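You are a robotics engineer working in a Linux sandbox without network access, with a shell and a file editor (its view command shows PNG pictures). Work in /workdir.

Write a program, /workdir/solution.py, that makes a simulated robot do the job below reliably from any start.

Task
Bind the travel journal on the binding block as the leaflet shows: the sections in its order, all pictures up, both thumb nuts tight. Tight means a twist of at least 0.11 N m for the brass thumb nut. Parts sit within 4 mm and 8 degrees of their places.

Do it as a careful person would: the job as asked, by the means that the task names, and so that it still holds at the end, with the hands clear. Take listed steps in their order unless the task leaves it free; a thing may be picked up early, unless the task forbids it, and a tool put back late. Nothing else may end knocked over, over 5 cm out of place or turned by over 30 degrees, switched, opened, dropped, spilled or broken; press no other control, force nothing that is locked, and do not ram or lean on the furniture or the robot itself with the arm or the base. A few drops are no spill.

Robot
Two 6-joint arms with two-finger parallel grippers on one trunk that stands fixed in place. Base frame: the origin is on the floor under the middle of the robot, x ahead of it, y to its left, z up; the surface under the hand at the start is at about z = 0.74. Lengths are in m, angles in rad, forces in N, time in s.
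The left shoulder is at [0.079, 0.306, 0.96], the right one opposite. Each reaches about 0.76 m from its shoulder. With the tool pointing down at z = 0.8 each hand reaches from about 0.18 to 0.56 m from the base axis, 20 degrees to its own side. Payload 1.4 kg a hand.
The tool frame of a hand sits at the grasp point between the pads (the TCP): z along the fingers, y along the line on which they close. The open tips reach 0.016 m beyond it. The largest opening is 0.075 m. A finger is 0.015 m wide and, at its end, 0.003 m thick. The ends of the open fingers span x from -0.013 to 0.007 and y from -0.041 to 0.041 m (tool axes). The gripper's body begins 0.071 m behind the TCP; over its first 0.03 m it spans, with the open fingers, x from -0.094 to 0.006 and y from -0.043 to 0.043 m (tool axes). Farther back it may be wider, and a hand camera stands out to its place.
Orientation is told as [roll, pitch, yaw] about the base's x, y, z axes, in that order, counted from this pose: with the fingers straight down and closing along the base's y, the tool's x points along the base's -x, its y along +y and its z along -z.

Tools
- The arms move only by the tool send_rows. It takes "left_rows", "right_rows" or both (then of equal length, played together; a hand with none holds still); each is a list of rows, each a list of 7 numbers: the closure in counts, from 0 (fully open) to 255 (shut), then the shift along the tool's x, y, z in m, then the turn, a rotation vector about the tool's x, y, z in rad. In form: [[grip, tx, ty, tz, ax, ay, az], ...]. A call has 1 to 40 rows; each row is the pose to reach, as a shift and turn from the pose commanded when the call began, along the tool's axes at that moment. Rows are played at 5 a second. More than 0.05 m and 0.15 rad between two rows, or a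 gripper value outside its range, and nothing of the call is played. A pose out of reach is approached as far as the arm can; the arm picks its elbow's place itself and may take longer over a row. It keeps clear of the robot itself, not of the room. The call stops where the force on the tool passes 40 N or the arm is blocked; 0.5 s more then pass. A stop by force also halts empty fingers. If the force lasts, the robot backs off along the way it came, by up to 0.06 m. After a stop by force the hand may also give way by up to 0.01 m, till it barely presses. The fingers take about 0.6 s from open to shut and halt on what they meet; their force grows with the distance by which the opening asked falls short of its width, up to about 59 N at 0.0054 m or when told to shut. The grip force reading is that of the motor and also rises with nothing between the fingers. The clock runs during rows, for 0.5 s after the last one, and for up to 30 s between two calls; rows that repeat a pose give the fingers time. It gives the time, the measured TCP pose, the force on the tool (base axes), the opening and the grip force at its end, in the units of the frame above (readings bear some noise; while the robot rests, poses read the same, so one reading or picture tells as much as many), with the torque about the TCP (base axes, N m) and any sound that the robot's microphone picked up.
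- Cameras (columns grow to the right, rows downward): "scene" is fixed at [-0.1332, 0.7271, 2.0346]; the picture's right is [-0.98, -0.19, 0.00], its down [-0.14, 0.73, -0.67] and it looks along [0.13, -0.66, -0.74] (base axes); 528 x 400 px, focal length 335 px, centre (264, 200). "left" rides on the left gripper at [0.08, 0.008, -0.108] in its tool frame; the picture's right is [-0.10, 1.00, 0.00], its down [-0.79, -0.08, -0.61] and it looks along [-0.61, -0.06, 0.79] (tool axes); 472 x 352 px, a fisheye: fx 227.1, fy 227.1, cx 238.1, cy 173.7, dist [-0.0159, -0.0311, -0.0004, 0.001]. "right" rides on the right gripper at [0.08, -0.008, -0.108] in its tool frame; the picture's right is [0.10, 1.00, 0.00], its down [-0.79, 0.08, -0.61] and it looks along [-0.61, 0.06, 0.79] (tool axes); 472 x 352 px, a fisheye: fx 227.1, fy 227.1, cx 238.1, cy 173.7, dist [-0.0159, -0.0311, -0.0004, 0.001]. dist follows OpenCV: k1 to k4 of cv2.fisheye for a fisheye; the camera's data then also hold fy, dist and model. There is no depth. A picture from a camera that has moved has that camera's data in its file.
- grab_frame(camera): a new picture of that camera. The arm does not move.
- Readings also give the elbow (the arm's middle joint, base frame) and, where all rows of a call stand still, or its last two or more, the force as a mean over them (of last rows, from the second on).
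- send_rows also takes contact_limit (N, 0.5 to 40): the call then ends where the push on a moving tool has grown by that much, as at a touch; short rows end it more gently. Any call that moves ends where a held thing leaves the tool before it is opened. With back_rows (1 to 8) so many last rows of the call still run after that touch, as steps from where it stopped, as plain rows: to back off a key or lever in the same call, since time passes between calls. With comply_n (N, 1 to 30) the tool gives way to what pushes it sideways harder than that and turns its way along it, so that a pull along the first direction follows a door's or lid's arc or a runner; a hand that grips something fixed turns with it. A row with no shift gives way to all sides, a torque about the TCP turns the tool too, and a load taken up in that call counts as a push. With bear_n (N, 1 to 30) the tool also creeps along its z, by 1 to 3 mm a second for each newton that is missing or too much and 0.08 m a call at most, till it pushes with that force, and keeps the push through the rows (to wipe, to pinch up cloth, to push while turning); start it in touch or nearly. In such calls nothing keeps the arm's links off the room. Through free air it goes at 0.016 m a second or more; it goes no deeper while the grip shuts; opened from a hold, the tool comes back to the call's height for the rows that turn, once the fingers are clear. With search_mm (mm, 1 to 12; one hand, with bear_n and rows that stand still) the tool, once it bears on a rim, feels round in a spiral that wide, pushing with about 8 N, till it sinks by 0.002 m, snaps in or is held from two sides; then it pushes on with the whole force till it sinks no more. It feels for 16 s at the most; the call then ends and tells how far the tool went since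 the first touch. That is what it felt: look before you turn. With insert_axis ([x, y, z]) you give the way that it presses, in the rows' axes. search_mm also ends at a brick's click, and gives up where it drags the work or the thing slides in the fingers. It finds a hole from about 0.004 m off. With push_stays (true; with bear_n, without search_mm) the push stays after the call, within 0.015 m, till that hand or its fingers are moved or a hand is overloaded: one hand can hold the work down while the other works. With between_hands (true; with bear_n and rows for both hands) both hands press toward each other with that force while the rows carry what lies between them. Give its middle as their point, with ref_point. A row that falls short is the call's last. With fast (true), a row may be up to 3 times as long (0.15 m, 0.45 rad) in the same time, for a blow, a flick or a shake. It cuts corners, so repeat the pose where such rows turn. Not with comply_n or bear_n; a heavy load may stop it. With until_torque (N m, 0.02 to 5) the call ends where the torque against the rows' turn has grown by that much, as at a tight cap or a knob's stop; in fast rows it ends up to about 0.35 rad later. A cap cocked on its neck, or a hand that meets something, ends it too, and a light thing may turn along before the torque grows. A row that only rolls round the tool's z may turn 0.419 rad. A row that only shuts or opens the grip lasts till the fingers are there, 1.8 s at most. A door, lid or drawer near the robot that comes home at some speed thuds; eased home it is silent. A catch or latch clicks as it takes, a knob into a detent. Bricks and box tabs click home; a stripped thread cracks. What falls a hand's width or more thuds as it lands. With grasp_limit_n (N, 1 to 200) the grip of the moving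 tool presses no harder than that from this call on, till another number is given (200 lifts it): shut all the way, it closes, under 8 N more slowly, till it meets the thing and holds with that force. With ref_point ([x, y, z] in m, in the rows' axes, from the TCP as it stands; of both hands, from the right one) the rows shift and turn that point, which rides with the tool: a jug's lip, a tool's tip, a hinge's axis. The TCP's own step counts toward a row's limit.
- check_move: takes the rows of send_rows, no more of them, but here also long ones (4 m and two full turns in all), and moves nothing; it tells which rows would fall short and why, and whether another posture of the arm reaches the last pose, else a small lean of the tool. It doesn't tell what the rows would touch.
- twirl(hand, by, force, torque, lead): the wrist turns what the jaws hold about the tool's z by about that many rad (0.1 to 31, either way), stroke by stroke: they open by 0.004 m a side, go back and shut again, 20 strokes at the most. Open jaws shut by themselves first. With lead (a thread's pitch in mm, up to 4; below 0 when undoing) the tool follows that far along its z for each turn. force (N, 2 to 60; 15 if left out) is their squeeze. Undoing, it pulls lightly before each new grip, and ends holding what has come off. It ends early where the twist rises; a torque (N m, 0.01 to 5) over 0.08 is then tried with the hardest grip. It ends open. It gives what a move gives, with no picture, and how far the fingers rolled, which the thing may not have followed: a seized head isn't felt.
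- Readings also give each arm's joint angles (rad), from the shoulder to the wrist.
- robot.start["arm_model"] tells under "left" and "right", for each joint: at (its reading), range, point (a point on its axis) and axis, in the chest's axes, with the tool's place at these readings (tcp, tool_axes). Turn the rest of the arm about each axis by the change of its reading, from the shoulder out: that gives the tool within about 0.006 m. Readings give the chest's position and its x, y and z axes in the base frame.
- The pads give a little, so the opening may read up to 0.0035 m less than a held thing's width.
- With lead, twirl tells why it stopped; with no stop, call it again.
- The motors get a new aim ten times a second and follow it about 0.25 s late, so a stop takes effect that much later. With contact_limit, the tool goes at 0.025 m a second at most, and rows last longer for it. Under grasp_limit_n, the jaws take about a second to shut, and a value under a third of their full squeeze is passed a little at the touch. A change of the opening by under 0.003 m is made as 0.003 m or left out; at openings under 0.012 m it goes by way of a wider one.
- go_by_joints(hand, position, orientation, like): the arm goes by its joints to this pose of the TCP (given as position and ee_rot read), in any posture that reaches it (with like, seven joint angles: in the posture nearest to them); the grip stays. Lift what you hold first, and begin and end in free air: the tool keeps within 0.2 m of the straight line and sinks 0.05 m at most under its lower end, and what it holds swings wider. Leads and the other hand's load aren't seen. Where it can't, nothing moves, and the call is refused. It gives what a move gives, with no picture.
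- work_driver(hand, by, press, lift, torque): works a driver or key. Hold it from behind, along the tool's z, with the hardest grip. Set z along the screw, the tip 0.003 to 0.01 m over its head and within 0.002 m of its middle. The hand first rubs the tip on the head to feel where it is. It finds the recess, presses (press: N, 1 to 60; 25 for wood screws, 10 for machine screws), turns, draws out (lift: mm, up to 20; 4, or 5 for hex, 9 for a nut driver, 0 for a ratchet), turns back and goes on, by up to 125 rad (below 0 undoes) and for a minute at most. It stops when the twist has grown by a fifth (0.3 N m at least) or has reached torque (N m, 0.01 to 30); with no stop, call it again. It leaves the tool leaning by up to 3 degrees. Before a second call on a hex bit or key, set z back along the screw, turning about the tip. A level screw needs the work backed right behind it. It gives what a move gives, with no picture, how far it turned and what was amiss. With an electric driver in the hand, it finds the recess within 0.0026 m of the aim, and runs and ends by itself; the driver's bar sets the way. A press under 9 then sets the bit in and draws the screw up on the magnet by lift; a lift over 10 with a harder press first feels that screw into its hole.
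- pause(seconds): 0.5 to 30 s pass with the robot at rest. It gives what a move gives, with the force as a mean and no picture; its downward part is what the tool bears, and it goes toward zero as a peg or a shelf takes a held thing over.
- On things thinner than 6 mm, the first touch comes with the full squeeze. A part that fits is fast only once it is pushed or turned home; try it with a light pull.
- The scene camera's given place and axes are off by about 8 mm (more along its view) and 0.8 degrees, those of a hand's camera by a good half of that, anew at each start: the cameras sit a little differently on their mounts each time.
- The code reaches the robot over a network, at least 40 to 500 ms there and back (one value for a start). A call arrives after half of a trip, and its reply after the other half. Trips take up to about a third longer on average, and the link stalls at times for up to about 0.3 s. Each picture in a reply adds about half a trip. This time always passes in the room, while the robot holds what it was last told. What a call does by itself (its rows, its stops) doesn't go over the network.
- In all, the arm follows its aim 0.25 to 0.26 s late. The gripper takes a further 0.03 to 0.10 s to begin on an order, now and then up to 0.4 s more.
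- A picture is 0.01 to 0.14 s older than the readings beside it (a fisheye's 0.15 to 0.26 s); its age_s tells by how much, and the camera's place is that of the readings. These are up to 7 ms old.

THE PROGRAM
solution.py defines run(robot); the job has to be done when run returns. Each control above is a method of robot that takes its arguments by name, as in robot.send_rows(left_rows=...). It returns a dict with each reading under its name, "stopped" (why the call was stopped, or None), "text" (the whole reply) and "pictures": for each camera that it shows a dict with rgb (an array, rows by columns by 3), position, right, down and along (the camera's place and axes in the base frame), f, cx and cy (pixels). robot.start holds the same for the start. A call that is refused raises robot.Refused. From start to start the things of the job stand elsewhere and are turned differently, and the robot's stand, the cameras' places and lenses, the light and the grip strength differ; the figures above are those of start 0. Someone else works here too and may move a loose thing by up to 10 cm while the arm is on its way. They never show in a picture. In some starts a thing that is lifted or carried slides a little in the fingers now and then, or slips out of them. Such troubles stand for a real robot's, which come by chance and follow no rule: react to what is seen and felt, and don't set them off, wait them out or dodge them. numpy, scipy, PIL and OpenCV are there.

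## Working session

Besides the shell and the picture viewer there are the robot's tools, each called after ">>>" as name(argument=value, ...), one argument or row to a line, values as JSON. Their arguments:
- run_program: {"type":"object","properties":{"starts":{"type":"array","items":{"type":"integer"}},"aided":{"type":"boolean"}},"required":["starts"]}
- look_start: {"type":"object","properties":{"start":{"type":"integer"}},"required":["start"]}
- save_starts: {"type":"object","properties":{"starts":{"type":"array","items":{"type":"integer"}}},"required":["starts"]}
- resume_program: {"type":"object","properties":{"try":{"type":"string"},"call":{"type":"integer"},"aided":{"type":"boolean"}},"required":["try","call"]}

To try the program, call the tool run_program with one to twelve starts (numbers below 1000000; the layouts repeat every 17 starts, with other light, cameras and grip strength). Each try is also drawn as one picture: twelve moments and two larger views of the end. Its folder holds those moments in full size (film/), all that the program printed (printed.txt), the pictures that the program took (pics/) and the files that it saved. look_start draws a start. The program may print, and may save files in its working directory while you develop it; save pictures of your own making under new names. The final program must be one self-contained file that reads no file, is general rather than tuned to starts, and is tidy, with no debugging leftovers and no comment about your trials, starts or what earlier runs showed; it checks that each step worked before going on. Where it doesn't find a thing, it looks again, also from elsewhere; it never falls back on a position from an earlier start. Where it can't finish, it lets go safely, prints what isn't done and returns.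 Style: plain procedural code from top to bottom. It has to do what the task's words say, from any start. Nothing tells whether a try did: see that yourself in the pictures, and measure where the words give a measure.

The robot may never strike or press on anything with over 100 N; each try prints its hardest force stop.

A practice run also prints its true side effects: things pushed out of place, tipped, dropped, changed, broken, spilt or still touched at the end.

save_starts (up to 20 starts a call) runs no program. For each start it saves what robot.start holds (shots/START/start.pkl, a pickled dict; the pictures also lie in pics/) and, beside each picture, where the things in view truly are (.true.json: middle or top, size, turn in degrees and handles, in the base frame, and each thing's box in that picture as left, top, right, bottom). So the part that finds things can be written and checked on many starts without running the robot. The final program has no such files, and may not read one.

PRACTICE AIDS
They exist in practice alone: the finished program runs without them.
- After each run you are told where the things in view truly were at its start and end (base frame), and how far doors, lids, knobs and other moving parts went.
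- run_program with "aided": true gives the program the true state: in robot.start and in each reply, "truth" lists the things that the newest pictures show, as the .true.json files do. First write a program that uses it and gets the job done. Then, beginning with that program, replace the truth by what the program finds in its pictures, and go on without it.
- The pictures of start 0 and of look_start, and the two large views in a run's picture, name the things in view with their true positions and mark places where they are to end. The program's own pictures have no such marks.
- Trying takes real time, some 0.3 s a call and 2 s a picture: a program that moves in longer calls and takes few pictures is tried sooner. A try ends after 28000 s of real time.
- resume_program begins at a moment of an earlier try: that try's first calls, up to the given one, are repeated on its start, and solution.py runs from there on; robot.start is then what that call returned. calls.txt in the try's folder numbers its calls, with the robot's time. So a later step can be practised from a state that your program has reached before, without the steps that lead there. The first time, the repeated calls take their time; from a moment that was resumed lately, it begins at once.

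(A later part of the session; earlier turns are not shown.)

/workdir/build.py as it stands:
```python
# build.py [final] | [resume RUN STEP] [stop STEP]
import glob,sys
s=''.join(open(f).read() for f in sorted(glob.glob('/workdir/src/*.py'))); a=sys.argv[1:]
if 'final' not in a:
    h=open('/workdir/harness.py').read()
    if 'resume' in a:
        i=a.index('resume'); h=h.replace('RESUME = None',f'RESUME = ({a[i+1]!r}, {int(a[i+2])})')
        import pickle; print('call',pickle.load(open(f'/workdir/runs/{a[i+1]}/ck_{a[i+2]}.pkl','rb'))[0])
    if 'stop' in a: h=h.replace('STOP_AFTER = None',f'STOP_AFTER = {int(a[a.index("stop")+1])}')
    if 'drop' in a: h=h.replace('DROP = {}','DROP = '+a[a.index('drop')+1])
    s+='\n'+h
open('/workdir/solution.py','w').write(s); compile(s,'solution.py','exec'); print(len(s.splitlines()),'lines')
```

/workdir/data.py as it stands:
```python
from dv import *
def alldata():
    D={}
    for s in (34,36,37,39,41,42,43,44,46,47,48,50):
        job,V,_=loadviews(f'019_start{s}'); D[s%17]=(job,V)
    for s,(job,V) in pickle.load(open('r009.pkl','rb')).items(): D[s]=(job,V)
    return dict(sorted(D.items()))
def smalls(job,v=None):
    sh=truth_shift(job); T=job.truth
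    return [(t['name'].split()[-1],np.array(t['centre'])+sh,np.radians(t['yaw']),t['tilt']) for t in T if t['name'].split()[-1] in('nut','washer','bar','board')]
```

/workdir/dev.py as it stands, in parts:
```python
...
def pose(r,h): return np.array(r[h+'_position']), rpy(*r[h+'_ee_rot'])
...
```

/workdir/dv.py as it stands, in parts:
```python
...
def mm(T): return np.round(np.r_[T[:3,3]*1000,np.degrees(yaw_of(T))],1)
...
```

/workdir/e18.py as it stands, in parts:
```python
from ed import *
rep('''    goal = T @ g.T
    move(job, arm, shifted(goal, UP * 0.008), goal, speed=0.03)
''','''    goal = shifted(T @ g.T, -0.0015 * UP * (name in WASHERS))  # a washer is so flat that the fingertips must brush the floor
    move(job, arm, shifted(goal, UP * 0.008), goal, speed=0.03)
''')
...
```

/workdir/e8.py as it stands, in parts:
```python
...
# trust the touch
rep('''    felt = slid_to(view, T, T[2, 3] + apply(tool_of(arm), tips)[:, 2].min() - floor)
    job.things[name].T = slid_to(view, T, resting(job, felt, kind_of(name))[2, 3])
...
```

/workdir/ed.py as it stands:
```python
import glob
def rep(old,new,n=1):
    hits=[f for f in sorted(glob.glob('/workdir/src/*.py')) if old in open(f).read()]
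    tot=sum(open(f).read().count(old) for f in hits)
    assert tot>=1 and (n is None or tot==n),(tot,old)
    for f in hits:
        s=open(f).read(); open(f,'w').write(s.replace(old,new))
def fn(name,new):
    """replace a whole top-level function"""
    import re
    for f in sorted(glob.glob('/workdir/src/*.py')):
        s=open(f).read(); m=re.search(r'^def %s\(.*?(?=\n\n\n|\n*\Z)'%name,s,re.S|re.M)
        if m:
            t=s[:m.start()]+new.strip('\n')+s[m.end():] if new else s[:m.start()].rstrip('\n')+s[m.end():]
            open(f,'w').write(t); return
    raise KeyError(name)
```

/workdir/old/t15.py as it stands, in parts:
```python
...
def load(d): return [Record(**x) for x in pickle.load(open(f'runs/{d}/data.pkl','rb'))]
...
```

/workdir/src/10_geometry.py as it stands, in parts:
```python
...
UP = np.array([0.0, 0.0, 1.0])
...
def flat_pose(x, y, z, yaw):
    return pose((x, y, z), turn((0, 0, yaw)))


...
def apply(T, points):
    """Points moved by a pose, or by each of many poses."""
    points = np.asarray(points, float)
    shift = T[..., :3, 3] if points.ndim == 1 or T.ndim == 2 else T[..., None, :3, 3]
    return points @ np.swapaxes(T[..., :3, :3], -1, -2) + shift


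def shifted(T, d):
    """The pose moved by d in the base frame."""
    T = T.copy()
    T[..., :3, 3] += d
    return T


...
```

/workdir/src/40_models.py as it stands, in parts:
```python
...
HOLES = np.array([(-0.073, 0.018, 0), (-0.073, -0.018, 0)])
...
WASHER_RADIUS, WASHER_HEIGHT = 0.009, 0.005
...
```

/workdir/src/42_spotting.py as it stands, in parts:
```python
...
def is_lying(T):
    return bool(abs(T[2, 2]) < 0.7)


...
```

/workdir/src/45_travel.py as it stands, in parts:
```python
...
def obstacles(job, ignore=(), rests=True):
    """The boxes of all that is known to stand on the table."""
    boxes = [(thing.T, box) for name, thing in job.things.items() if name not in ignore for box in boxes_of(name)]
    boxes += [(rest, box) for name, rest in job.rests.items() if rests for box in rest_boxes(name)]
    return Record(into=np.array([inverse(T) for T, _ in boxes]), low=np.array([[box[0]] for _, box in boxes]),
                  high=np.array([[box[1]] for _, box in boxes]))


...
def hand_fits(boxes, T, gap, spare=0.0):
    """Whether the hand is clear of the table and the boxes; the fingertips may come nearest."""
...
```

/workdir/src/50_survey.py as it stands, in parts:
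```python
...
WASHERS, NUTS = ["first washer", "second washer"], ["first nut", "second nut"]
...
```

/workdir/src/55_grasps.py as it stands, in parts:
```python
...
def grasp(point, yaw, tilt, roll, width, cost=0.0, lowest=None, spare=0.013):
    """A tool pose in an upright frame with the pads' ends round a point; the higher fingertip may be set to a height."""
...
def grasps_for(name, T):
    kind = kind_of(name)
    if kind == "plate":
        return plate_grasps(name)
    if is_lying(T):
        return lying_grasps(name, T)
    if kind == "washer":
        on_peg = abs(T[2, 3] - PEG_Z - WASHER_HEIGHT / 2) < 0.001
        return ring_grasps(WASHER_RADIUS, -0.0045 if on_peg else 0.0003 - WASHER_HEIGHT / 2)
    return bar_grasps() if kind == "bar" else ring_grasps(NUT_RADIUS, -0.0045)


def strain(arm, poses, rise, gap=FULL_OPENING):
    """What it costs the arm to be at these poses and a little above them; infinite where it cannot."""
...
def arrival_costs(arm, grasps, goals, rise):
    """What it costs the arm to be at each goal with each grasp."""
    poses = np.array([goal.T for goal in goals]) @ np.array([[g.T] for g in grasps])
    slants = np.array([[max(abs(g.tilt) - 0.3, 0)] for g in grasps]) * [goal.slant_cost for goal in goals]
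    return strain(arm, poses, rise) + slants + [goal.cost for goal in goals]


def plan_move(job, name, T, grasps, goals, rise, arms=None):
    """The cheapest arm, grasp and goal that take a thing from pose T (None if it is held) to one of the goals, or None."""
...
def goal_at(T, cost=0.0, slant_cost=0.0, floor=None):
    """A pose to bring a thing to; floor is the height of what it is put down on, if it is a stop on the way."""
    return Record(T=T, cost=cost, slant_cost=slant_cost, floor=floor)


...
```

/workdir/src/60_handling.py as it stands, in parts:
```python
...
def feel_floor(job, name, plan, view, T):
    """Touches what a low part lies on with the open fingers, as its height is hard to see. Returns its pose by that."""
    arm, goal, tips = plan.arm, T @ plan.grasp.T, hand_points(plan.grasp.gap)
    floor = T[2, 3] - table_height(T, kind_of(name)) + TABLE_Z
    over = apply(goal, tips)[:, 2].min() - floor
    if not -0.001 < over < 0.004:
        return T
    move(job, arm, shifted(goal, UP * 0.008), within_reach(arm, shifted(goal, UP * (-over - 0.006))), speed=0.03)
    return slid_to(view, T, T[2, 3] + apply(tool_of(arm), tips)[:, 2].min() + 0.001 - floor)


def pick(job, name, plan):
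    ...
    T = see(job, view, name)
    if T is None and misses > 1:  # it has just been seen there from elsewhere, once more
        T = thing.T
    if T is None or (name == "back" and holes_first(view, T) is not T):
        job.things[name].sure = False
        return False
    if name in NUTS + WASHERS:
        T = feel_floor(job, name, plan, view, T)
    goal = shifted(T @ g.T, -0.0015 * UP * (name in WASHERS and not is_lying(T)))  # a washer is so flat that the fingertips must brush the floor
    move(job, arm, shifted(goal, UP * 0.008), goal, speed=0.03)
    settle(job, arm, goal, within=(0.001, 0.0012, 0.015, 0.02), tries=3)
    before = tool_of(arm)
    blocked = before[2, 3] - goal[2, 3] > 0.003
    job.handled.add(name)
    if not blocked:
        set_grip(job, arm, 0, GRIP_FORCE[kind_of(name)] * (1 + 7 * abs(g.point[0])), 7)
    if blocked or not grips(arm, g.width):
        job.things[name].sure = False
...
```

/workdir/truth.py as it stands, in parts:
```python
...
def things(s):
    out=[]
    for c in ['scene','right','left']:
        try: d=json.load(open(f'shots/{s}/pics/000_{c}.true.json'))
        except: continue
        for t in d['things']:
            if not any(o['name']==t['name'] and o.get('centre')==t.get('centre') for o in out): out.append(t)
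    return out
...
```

```bash
cd /workdir && python - <<'EOF'
from dv import *
n,job=pickle.load(open('runs/037_start51/ck_end.pkl','rb')); print({h:a.berth for h,a in job.arms.items()},len(job.failed_grasps))
name='first washer'; B=job.things['block'].T; print(mm(B))
for dx in (0,-0.001,-0.002,-0.004,0.002):
    spot=apply(B,HOLES[0]+(0,0,.056))+(dx,0,0); goals=[goal_at(flat_pose(*spot,yaw),slant_cost=9) for yaw in np.arange(24)*np.pi/12]
    T=pose((0.348,0.048,0.7425)); G=grasps_for(name,T); arm=job.arms['left']
    A=arrival_costs(arm,G,goals,0.0185).min(1); S=strain(arm,T@np.array([g.T for g in G]),0.015)
    boxes=obstacles(job,[name])
    out={}
    for g,a,s in zip(G,A,S):
        k=round(np.degrees(g.tilt)); o=out.setdefault(k,[0,0,0]); o[0]+=np.isfinite(a); o[1]+=np.isfinite(s); o[2]+=np.isfinite(s) and hand_fits(boxes,T@g.T,g.gap)
    p=plan_move(job,name,T,G,goals,0.0185); print(dx,{k:tuple(map(int,v)) for k,v in out.items()},p and (p.cost,p.grasp.tilt))
EOF
sed -n 1,75p src/45_travel.py
```

```text
{'left': 0.022, 'right': 0.022} 1
[522.4 -23.5 770.  -92.1]
0 {-20: (24, 17, 0), -10: (24, 17, 0), 0: (0, 16, 0), 10: (0, 15, 15), 20: (0, 15, 15), 30: (24, 14, 0), 37: (72, 40, 0), 43: (72, 39, 0), 48: (72, 38, 0)} None
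-0.001 {-20: (24, 17, 0), -10: (24, 17, 0), 0: (0, 16, 0), 10: (0, 15, 15), 20: (24, 15, 15), 30: (24, 14, 0), 37: (72, 40, 0), 43: (72, 39, 0), 48: (72, 38, 0)} (np.float64(1.9234817728253821), np.float64(0.3490658503988659))
-0.002 {-20: (24, 17, 0), -10: (24, 17, 0), 0: (0, 16, 0), 10: (0, 15, 15), 20: (24, 15, 15), 30: (24, 14, 0), 37: (72, 40, 0), 43: (72, 39, 0), 48: (72, 38, 0)} (np.float64(1.806314468693739), np.float64(0.3490658503988659))
-0.004 {-20: (24, 17, 0), -10: (24, 17, 0), 0: (0, 16, 0), 10: (0, 15, 15), 20: (24, 15, 15), 30: (24, 14, 0), 37: (72, 40, 0), 43: (72, 39, 0), 48: (72, 38, 0)} (np.float64(1.63313999810725), np.float64(0.3490658503988659))
0.002 {-20: (24, 17, 0), -10: (0, 17, 0), 0: (0, 16, 0), 10: (0, 15, 15), 20: (0, 15, 15), 30: (24, 14, 0), 37: (72, 40, 0), 43: (72, 39, 0), 48: (72, 38, 0)} None


# ---------------------------------------------------------------- getting about

TRAVEL_Z = 0.855


def along_lines(corners, step):
    return np.vstack([np.linspace(a, b, 2 + int(np.linalg.norm(np.subtract(b, a)) / step))
                      for a, b in zip(corners[:-1], corners[1:])])


FINGER_HEEL = 1e-3 * np.array([(-53, 26, -54), (6, 26, -54)])
FINGER_HULL = along_lines(np.vstack([FINGER_OUTLINE, FINGER_ROOT, FINGER_OUTLINE[:1], FINGER_OUTLINE[-1:], FINGER_HEEL]), 0.007)
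BODY_HULL = np.vstack([patch(-0.1, 0.006, -0.044, 0.044, 0.015) + (0, 0, -0.069),
                       patch(0.088, 0.088, -0.022, 0.022, 0.015) + (0, 0, -0.1),
                       patch(0.105, 0.105, -0.022, 0.022, 0.015) + (0, 0, -0.118)])
BODY_CORNERS = np.array([(x, side * y, z) for side in (1, -1) for x, y, z in ((-0.1, 0.044, -0.069), (0.088, 0.022, -0.1))])


def hand_points(opening):
    """Points on the hull of the fingers, the gripper and its camera, in the tool's frame."""
    finger = FINGER_HULL + (0, opening / 2, 0)
    return np.vstack([finger, finger * (1, -1, 1), BODY_HULL])


def load_points(arm):
    points = hand_points(arm.opening)
    return points if arm.held is None else np.vstack([points, apply(arm.held.T, arm.held.points)])


def within_reach(arm, T):
    """The pose drawn toward the shoulder as far as the elbow needs, or away from the robot's body."""
    for _ in range(60):
        q = joints_at(arm, T)
        if q[2] < JOINT_LOW[2]:
            T = shifted(T, -0.002 * np.array([np.cos(q[0]), np.sin(q[0]), 0]))
        elif T[0, 3] < 0.35 and body_room(arm, q, max(arm.gap, arm.opening)) < -0.002:
            T = shifted(T, (0.002, 0, 0))
        else:
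            break
    return T


def raised(arm, T):
    """The pose lifted till the hand and its load are above all things."""
    return within_reach(arm, shifted(T, UP * max(TRAVEL_Z - apply(T, load_points(arm))[:, 2].min(), 0)))


def travel(job, arm, goal, rest=2):
    """Goes up, across by the joints and down again; the other arm makes way first."""
    other = job.arms[HANDS[1 - HANDS.index(arm.hand)]]
    if SIDE[arm.hand] * goal[1, 3] < 0.4 and SIDE[other.hand] * tool_of(other)[1, 3] < 0.3:
        park(job, other)
    if arm.held is None and arm.calls > 12 and arm.q[2] > JOINT_LOW[2] + 0.2:
        pin_command(job, arm)
    pace = 0.2 if arm.held is None else 0.14
    start = tool_of(arm)
    first, last = raised(arm, start), raised(arm, goal)
    q0, q1 = joints_at(arm, first), joints_at(arm, last)
    if joint_room(joints_at(arm, goal)) < -0.06:
        raise RuntimeError("a pose is out of the %s arm's reach" % arm.hand)
    length = max(1.15 * np.linalg.norm(difference(last, first)[:3]), 0.33 * np.abs(q1 - q0).max(),
                 0.33 * np.linalg.norm(difference(last, first)[3:]), 1e-6)
    path = straight_path(arm, start, first, 0.6 * pace) if first[2, 3] - start[2, 3] > 0.002 else []
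    path += [joints_at(arm, raised(arm, tool_at(arm, q0 + share * (q1 - q0)))) for share in eased(length, pace / 5)]
    path += straight_path(arm, last, goal, 0.5 * pace) if last[2, 3] - goal[2, 3] > 0.002 else []
    follow(job, arm, path, rest)


def hand_pose(x, y, z, yaw=0.0, pitch=0.0, roll=0.0):
    """A tool pose turned by yaw and then leant about the base's x and y."""
    return pose((x, y, z), turn((roll, pitch, 0)) @ turn((0, 0, yaw)) @ TOOL_DOWN)
```

```bash
cd /workdir && sed -n 75,173p src/45_travel.py; sed -n 60,75p src/20_camera.py
```

```text
def park(job, arm):
    side = SIDE[arm.hand]
    travel(job, arm, hand_pose(0.24, 0.45 * side, 0.93, 0.6 * side), rest=0)


def hand_turn(yaw, tilt, roll=0.0):
    """A tool turned by yaw; tilt then lowers the camera's side and roll one finger."""
    return turn((0, 0, yaw)) @ turn((roll, 0, 0)) @ turn((0, -tilt, 0)) @ TOOL_DOWN


def bearing(arm, point):
    """The direction and level distance of a point from the arm's shoulder."""
    offset = point[:2] - (SHOULDER_X, SIDE[arm.hand] * SHOULDER_Y)
    return np.arctan2(offset[1], offset[0]), np.linalg.norm(offset)


# ---------------------------------------------------------------- keeping clear of things

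TABLE_CELL = 0.003
TABLE_POINTS = np.stack(np.meshgrid(*[np.arange(a, b, TABLE_CELL) for a, b in WORK_AREA.T], [TABLE_Z], indexing="ij"), -1)[:, :, 0]
TABLE_PAINT = np.array([106, 114, 89.5])
LIKE_TABLE = like_paint(TABLE_PAINT, 0.5, 1.5, 0.05)


def rest_boxes(name):
    """The floor and the two rails under a plate's first place; the sections' rests join up to racks."""
    half, foot = 0.044 if name in SECTION_PAINTS else 0.035, TABLE_Z - REST_Z
    return [((-0.062, -half, foot), (0.062, half, TRAY_Z - REST_Z)),
            ((-0.059, -half, foot), (-0.047, half, 0)), ((0.047, -half, foot), (0.059, half, 0))]


def obstacles(job, ignore=(), rests=True):
    """The boxes of all that is known to stand on the table."""
    boxes = [(thing.T, box) for name, thing in job.things.items() if name not in ignore for box in boxes_of(name)]
    boxes += [(rest, box) for name, rest in job.rests.items() if rests for box in rest_boxes(name)]
    return Record(into=np.array([inverse(T) for T, _ in boxes]), low=np.array([[box[0]] for _, box in boxes]),
                  high=np.array([[box[1]] for _, box in boxes]))


def clearance(boxes, points):
    """How far each point is from the nearest box."""
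    local = apply(boxes.into, points)
    outside = np.maximum(boxes.low - local, local - boxes.high)
    return (np.linalg.norm(np.maximum(outside, 0), axis=2) + np.minimum(outside.max(2), 0)).min(0)


def hand_fits(boxes, T, gap, spare=0.0):
    """Whether the hand is clear of the table and the boxes; the fingertips may come nearest."""
    local = hand_points(gap)
    points = apply(T, local)
    needed = spare + np.interp(local[:, 2], (-0.06, -0.02, 0.012), (0.008, 0.004, 0.0002))
    low = points[:, 2] < TRAVEL_Z + spare
    return bool((points[:, 2] - TABLE_Z > needed).all() and (clearance(boxes, points[low]) > needed[low]).all())


def note_bare_table(job, view):
    """Adds a view's votes on where the table is bare; a vote against counts less, as a thing hides more than its foot."""
    pixels = project(view, TABLE_POINTS)
    colours = sample(cv2.blur(view.image, (2, 2)), pixels)
    shown = (np.linalg.norm(TABLE_POINTS - view.T[:3, 3], axis=-1) < 0.42) & (sample(view.clear, pixels) > 0.99)
    hues = colours[..., ::2] / (colours[..., 1:2] + 0.01)
    likely = shown & (LIKE_TABLE(colours) > 0.2)
    if likely.sum() > 500:
        likely &= np.linalg.norm(hues - np.median(hues[likely], 0), axis=-1) < 0.07
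        job.bare += np.where(likely, 1, -0.6) * shown


def is_bare(job, points):
    """Whether bare table was seen under each point."""
    cells = np.round((points[..., :2] - WORK_AREA[0]) / TABLE_CELL).astype(int)
    cells = np.clip(cells, 0, np.array(job.bare.shape) - 1)
    return job.bare[cells[..., 0], cells[..., 1]] > 0


def look_at(job, point, away, swing=0.0):
    """A picture with the point in front of a camera, at least this far beyond the fingers."""
    options = []
    angle, far = min((bearing(arm, point) for arm in job.arms.values()), key=lambda way: way[1])
    point = point - max(far - 0.7, 0) * np.array([np.cos(angle), np.sin(angle), 0])
    for arm in job.arms.values():
        views = [(pose(point - R @ (0.006, 0, gap), R), 1.2 * abs(tilt) + 0.8 * abs(yaw - swing) + 12 * (gap - away))
                 for yaw in np.linspace(-1.5, 1.5, 9) for tilt in (-0.2, 0, 0.2, 0.4, 0.6)
                 for R in [hand_turn(bearing(arm, point)[0] + yaw, tilt)] for gap in away + np.arange(0, 0.3, 0.025)]
        poses = np.array([T for T, _ in views])
        joints, rooms = room_at(arm, poses)
        rays = apply(poses, arm.mount[None, :3, 3])[:, 0] - point
        hidden = point[0] + rays[:, 0] * (BEAM_TOP - point[2]) / rays[:, 2] < BEAM_FRONT + 0.02
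        costs = bearing(arm, point)[1] + 50 * np.maximum(0.08 - rooms, 0) + 5 * hidden + 3 * np.maximum(-SIDE[arm.hand] * joints[:, 0] - 0.7, 0)
        options += [(cost + more, arm, T) for (T, cost), more, room in zip(views, costs, rooms) if room > -0.04]
    boxes = obstacles(job)
    for _, arm, T in sorted(options, key=lambda option: option[0]):
        if apply(T, hand_points(FULL_OPENING))[:, 2].min() > TABLE_Z + 0.035 and hand_fits(boxes, T, FULL_OPENING, 0.015):
            arm.gap = FULL_OPENING
            travel(job, arm, T)
            view = look(job, arm)
            note_bare_table(job, view)
            return view
    raise RuntimeError("there is no room to look")
# One finger's outline as its camera sees it, in tool axes from the pad's face: back, tip, inner edge.
FINGER_OUTLINE = 1e-3 * np.array([(6.3, 17.6, -37.9), (5.75, 7.4, -12.4), (5.4, 2.55, 15.9), (4.55, 0.3, 16.0),
                                  (-5.8, 0.3, 16.65), (-17.9, 0.1, 2.0), (-51.3, 2.3, -35.2)])
FINGER_ROOT = 1e-3 * np.array([(-70, 3, -58), (6, 0, -66), (6, 27, -64), (6, 24, -50)])
TIP_DEPTH = 0.016
GRIPPER_FRONT = 1e-3 * np.array([(6, y, -60) for y in np.linspace(-64, 64, 9)])


def clear_mask(lens, mount, opening):
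    """Pixels that show the room: inside the lens's circle and not hidden by the gripper."""
    width, height = lens.size
    columns, rows = np.meshgrid(np.arange(width), np.arange(height))
    inside = np.hypot(columns - lens.centre[0], rows - lens.centre[1]) < 0.98 * width / 2
    inside &= (rows > 1) & (columns > 1) & (columns < width - 2)
    hidden = np.zeros((height, width), np.uint8)
    to_camera = inverse(mount)
```

```bash
cd /workdir && cat > e42.py <<'EOF'
from ed import *
rep('''-0.0045 if on_peg else 0.0003 - WASHER_HEIGHT / 2)''','''-0.0038 if on_peg else 0.001 - WASHER_HEIGHT / 2)''')
rep('''    goal = shifted(T @ g.T, -0.0015 * UP * (name in WASHERS and not is_lying(T)))  # a washer is so flat that the fingertips must brush the floor
''','''    goal = T @ g.T
    if name in WASHERS and not is_lying(T):  # it is so flat that the fingertips must brush what it lies on
        goal = shifted(goal, -0.002 * UP)
''')
rep('''[:, 2].min() + 0.001 - floor)''','''[:, 2].min() - floor)''')
EOF
python e42.py; python dry.py 0 2 7 10 13 15 4 | sed 's/.*| wa:\(.*\)| wa:/wa:\1| wa:/' | cut -c1-250; python dry2.py washer 5 0 2 7 10 13 15 | grep "FAIL\|fails"; python build.py
```

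```text
wa:>R2.5[u0,t0,r0] (0.35,0.06) L1.1 | wa:>R2.0 (0.35,0.06) L0.6 | nu:>R2.8[u0,t10,r0] (0.37,-0.05) L1.1 | nu:>R2.0 (0.35,0.06) L0.6 | lt35:2.0 | lt28:2.5 | SQ:r t33 way90 4s
wa:>R2.2[u0,t0,r0] (0.36,0.01) L0.9 | wa:>R1.7 (0.36,0.01) L0.3 | nu:>R2.1 (0.36,0.01) L0.8 | nu:>R2.9[u0,t43,r0] (0.36,0.01) L0.3 | lt28:2.0 | lt14:2.6 | SQ:r t33 way90 3s
wa:>R1.9 (0.32,-0.05) L0.5 | wa:>R1.5 (0.32,-0.05) L0.2 | nu:>R1.8 (0.32,-0.05) L0.5 | nu:>R1.5 (0.32,-0.05) L0.2 | lt28:2.5 | lt7:4.0 | SQ:r t33 way90 4s
wa:>R1.5 (0.37,0.04) L0.1 | wa:>R3.0[u0,t0,r0] (0.37,0.04) L0.1 | nu:>R3.2[u0,t43,r0] (0.37,0.04) L0.1 | nu:>R2.4[u0,t30,r0] (0.37,0.04) L0.1 | lt14:3.9 | lt0:4.1 | SQ:l t0 way90 3s
wa:>R1.6 (0.35,-0.01) L0.3 | wa:>R1.4 (0.35,-0.01) L0.1 | nu:>R3.0[u0,t43,r0] (0.35,-0.01) L0.3 | nu:>R1.4 (0.35,-0.01) L0.1 | lt14:2.6 | lt7:4.0 | SQ:l t0 way90 3s
wa:>R1.9 (0.36,0.03) L0.5 | wa:>R1.5 (0.36,0.03) L0.2 | nu:>R1.5 (0.36,0.03) L0.1 | lt28:2.4 | lt14:3.9 | SQ:r t33 way90 3s
wa:>R1.5 (0.32,-0.04) L0.1 | wa:>R1.9 (0.35,0.07) L0.0 | nu:>R1.4 (0.32,-0.04) L0.1 | lt0:4.1 | lt0:4.1 | SQ:l t0 way90 7s
0 1 w0.6 (0.56,-0.14) l-90 h0:  FAIL 2s
10 1 w1.0 (0.56,0.18) l-90 h30:  FAIL 1s
13 0 w0.9 (0.56,0.11) l90 h18:  FAIL 1s
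15 1 w1.0 (0.57,0.08) l-0 h18:  FAIL 1s
fails 4 of 30
2941 lines
```

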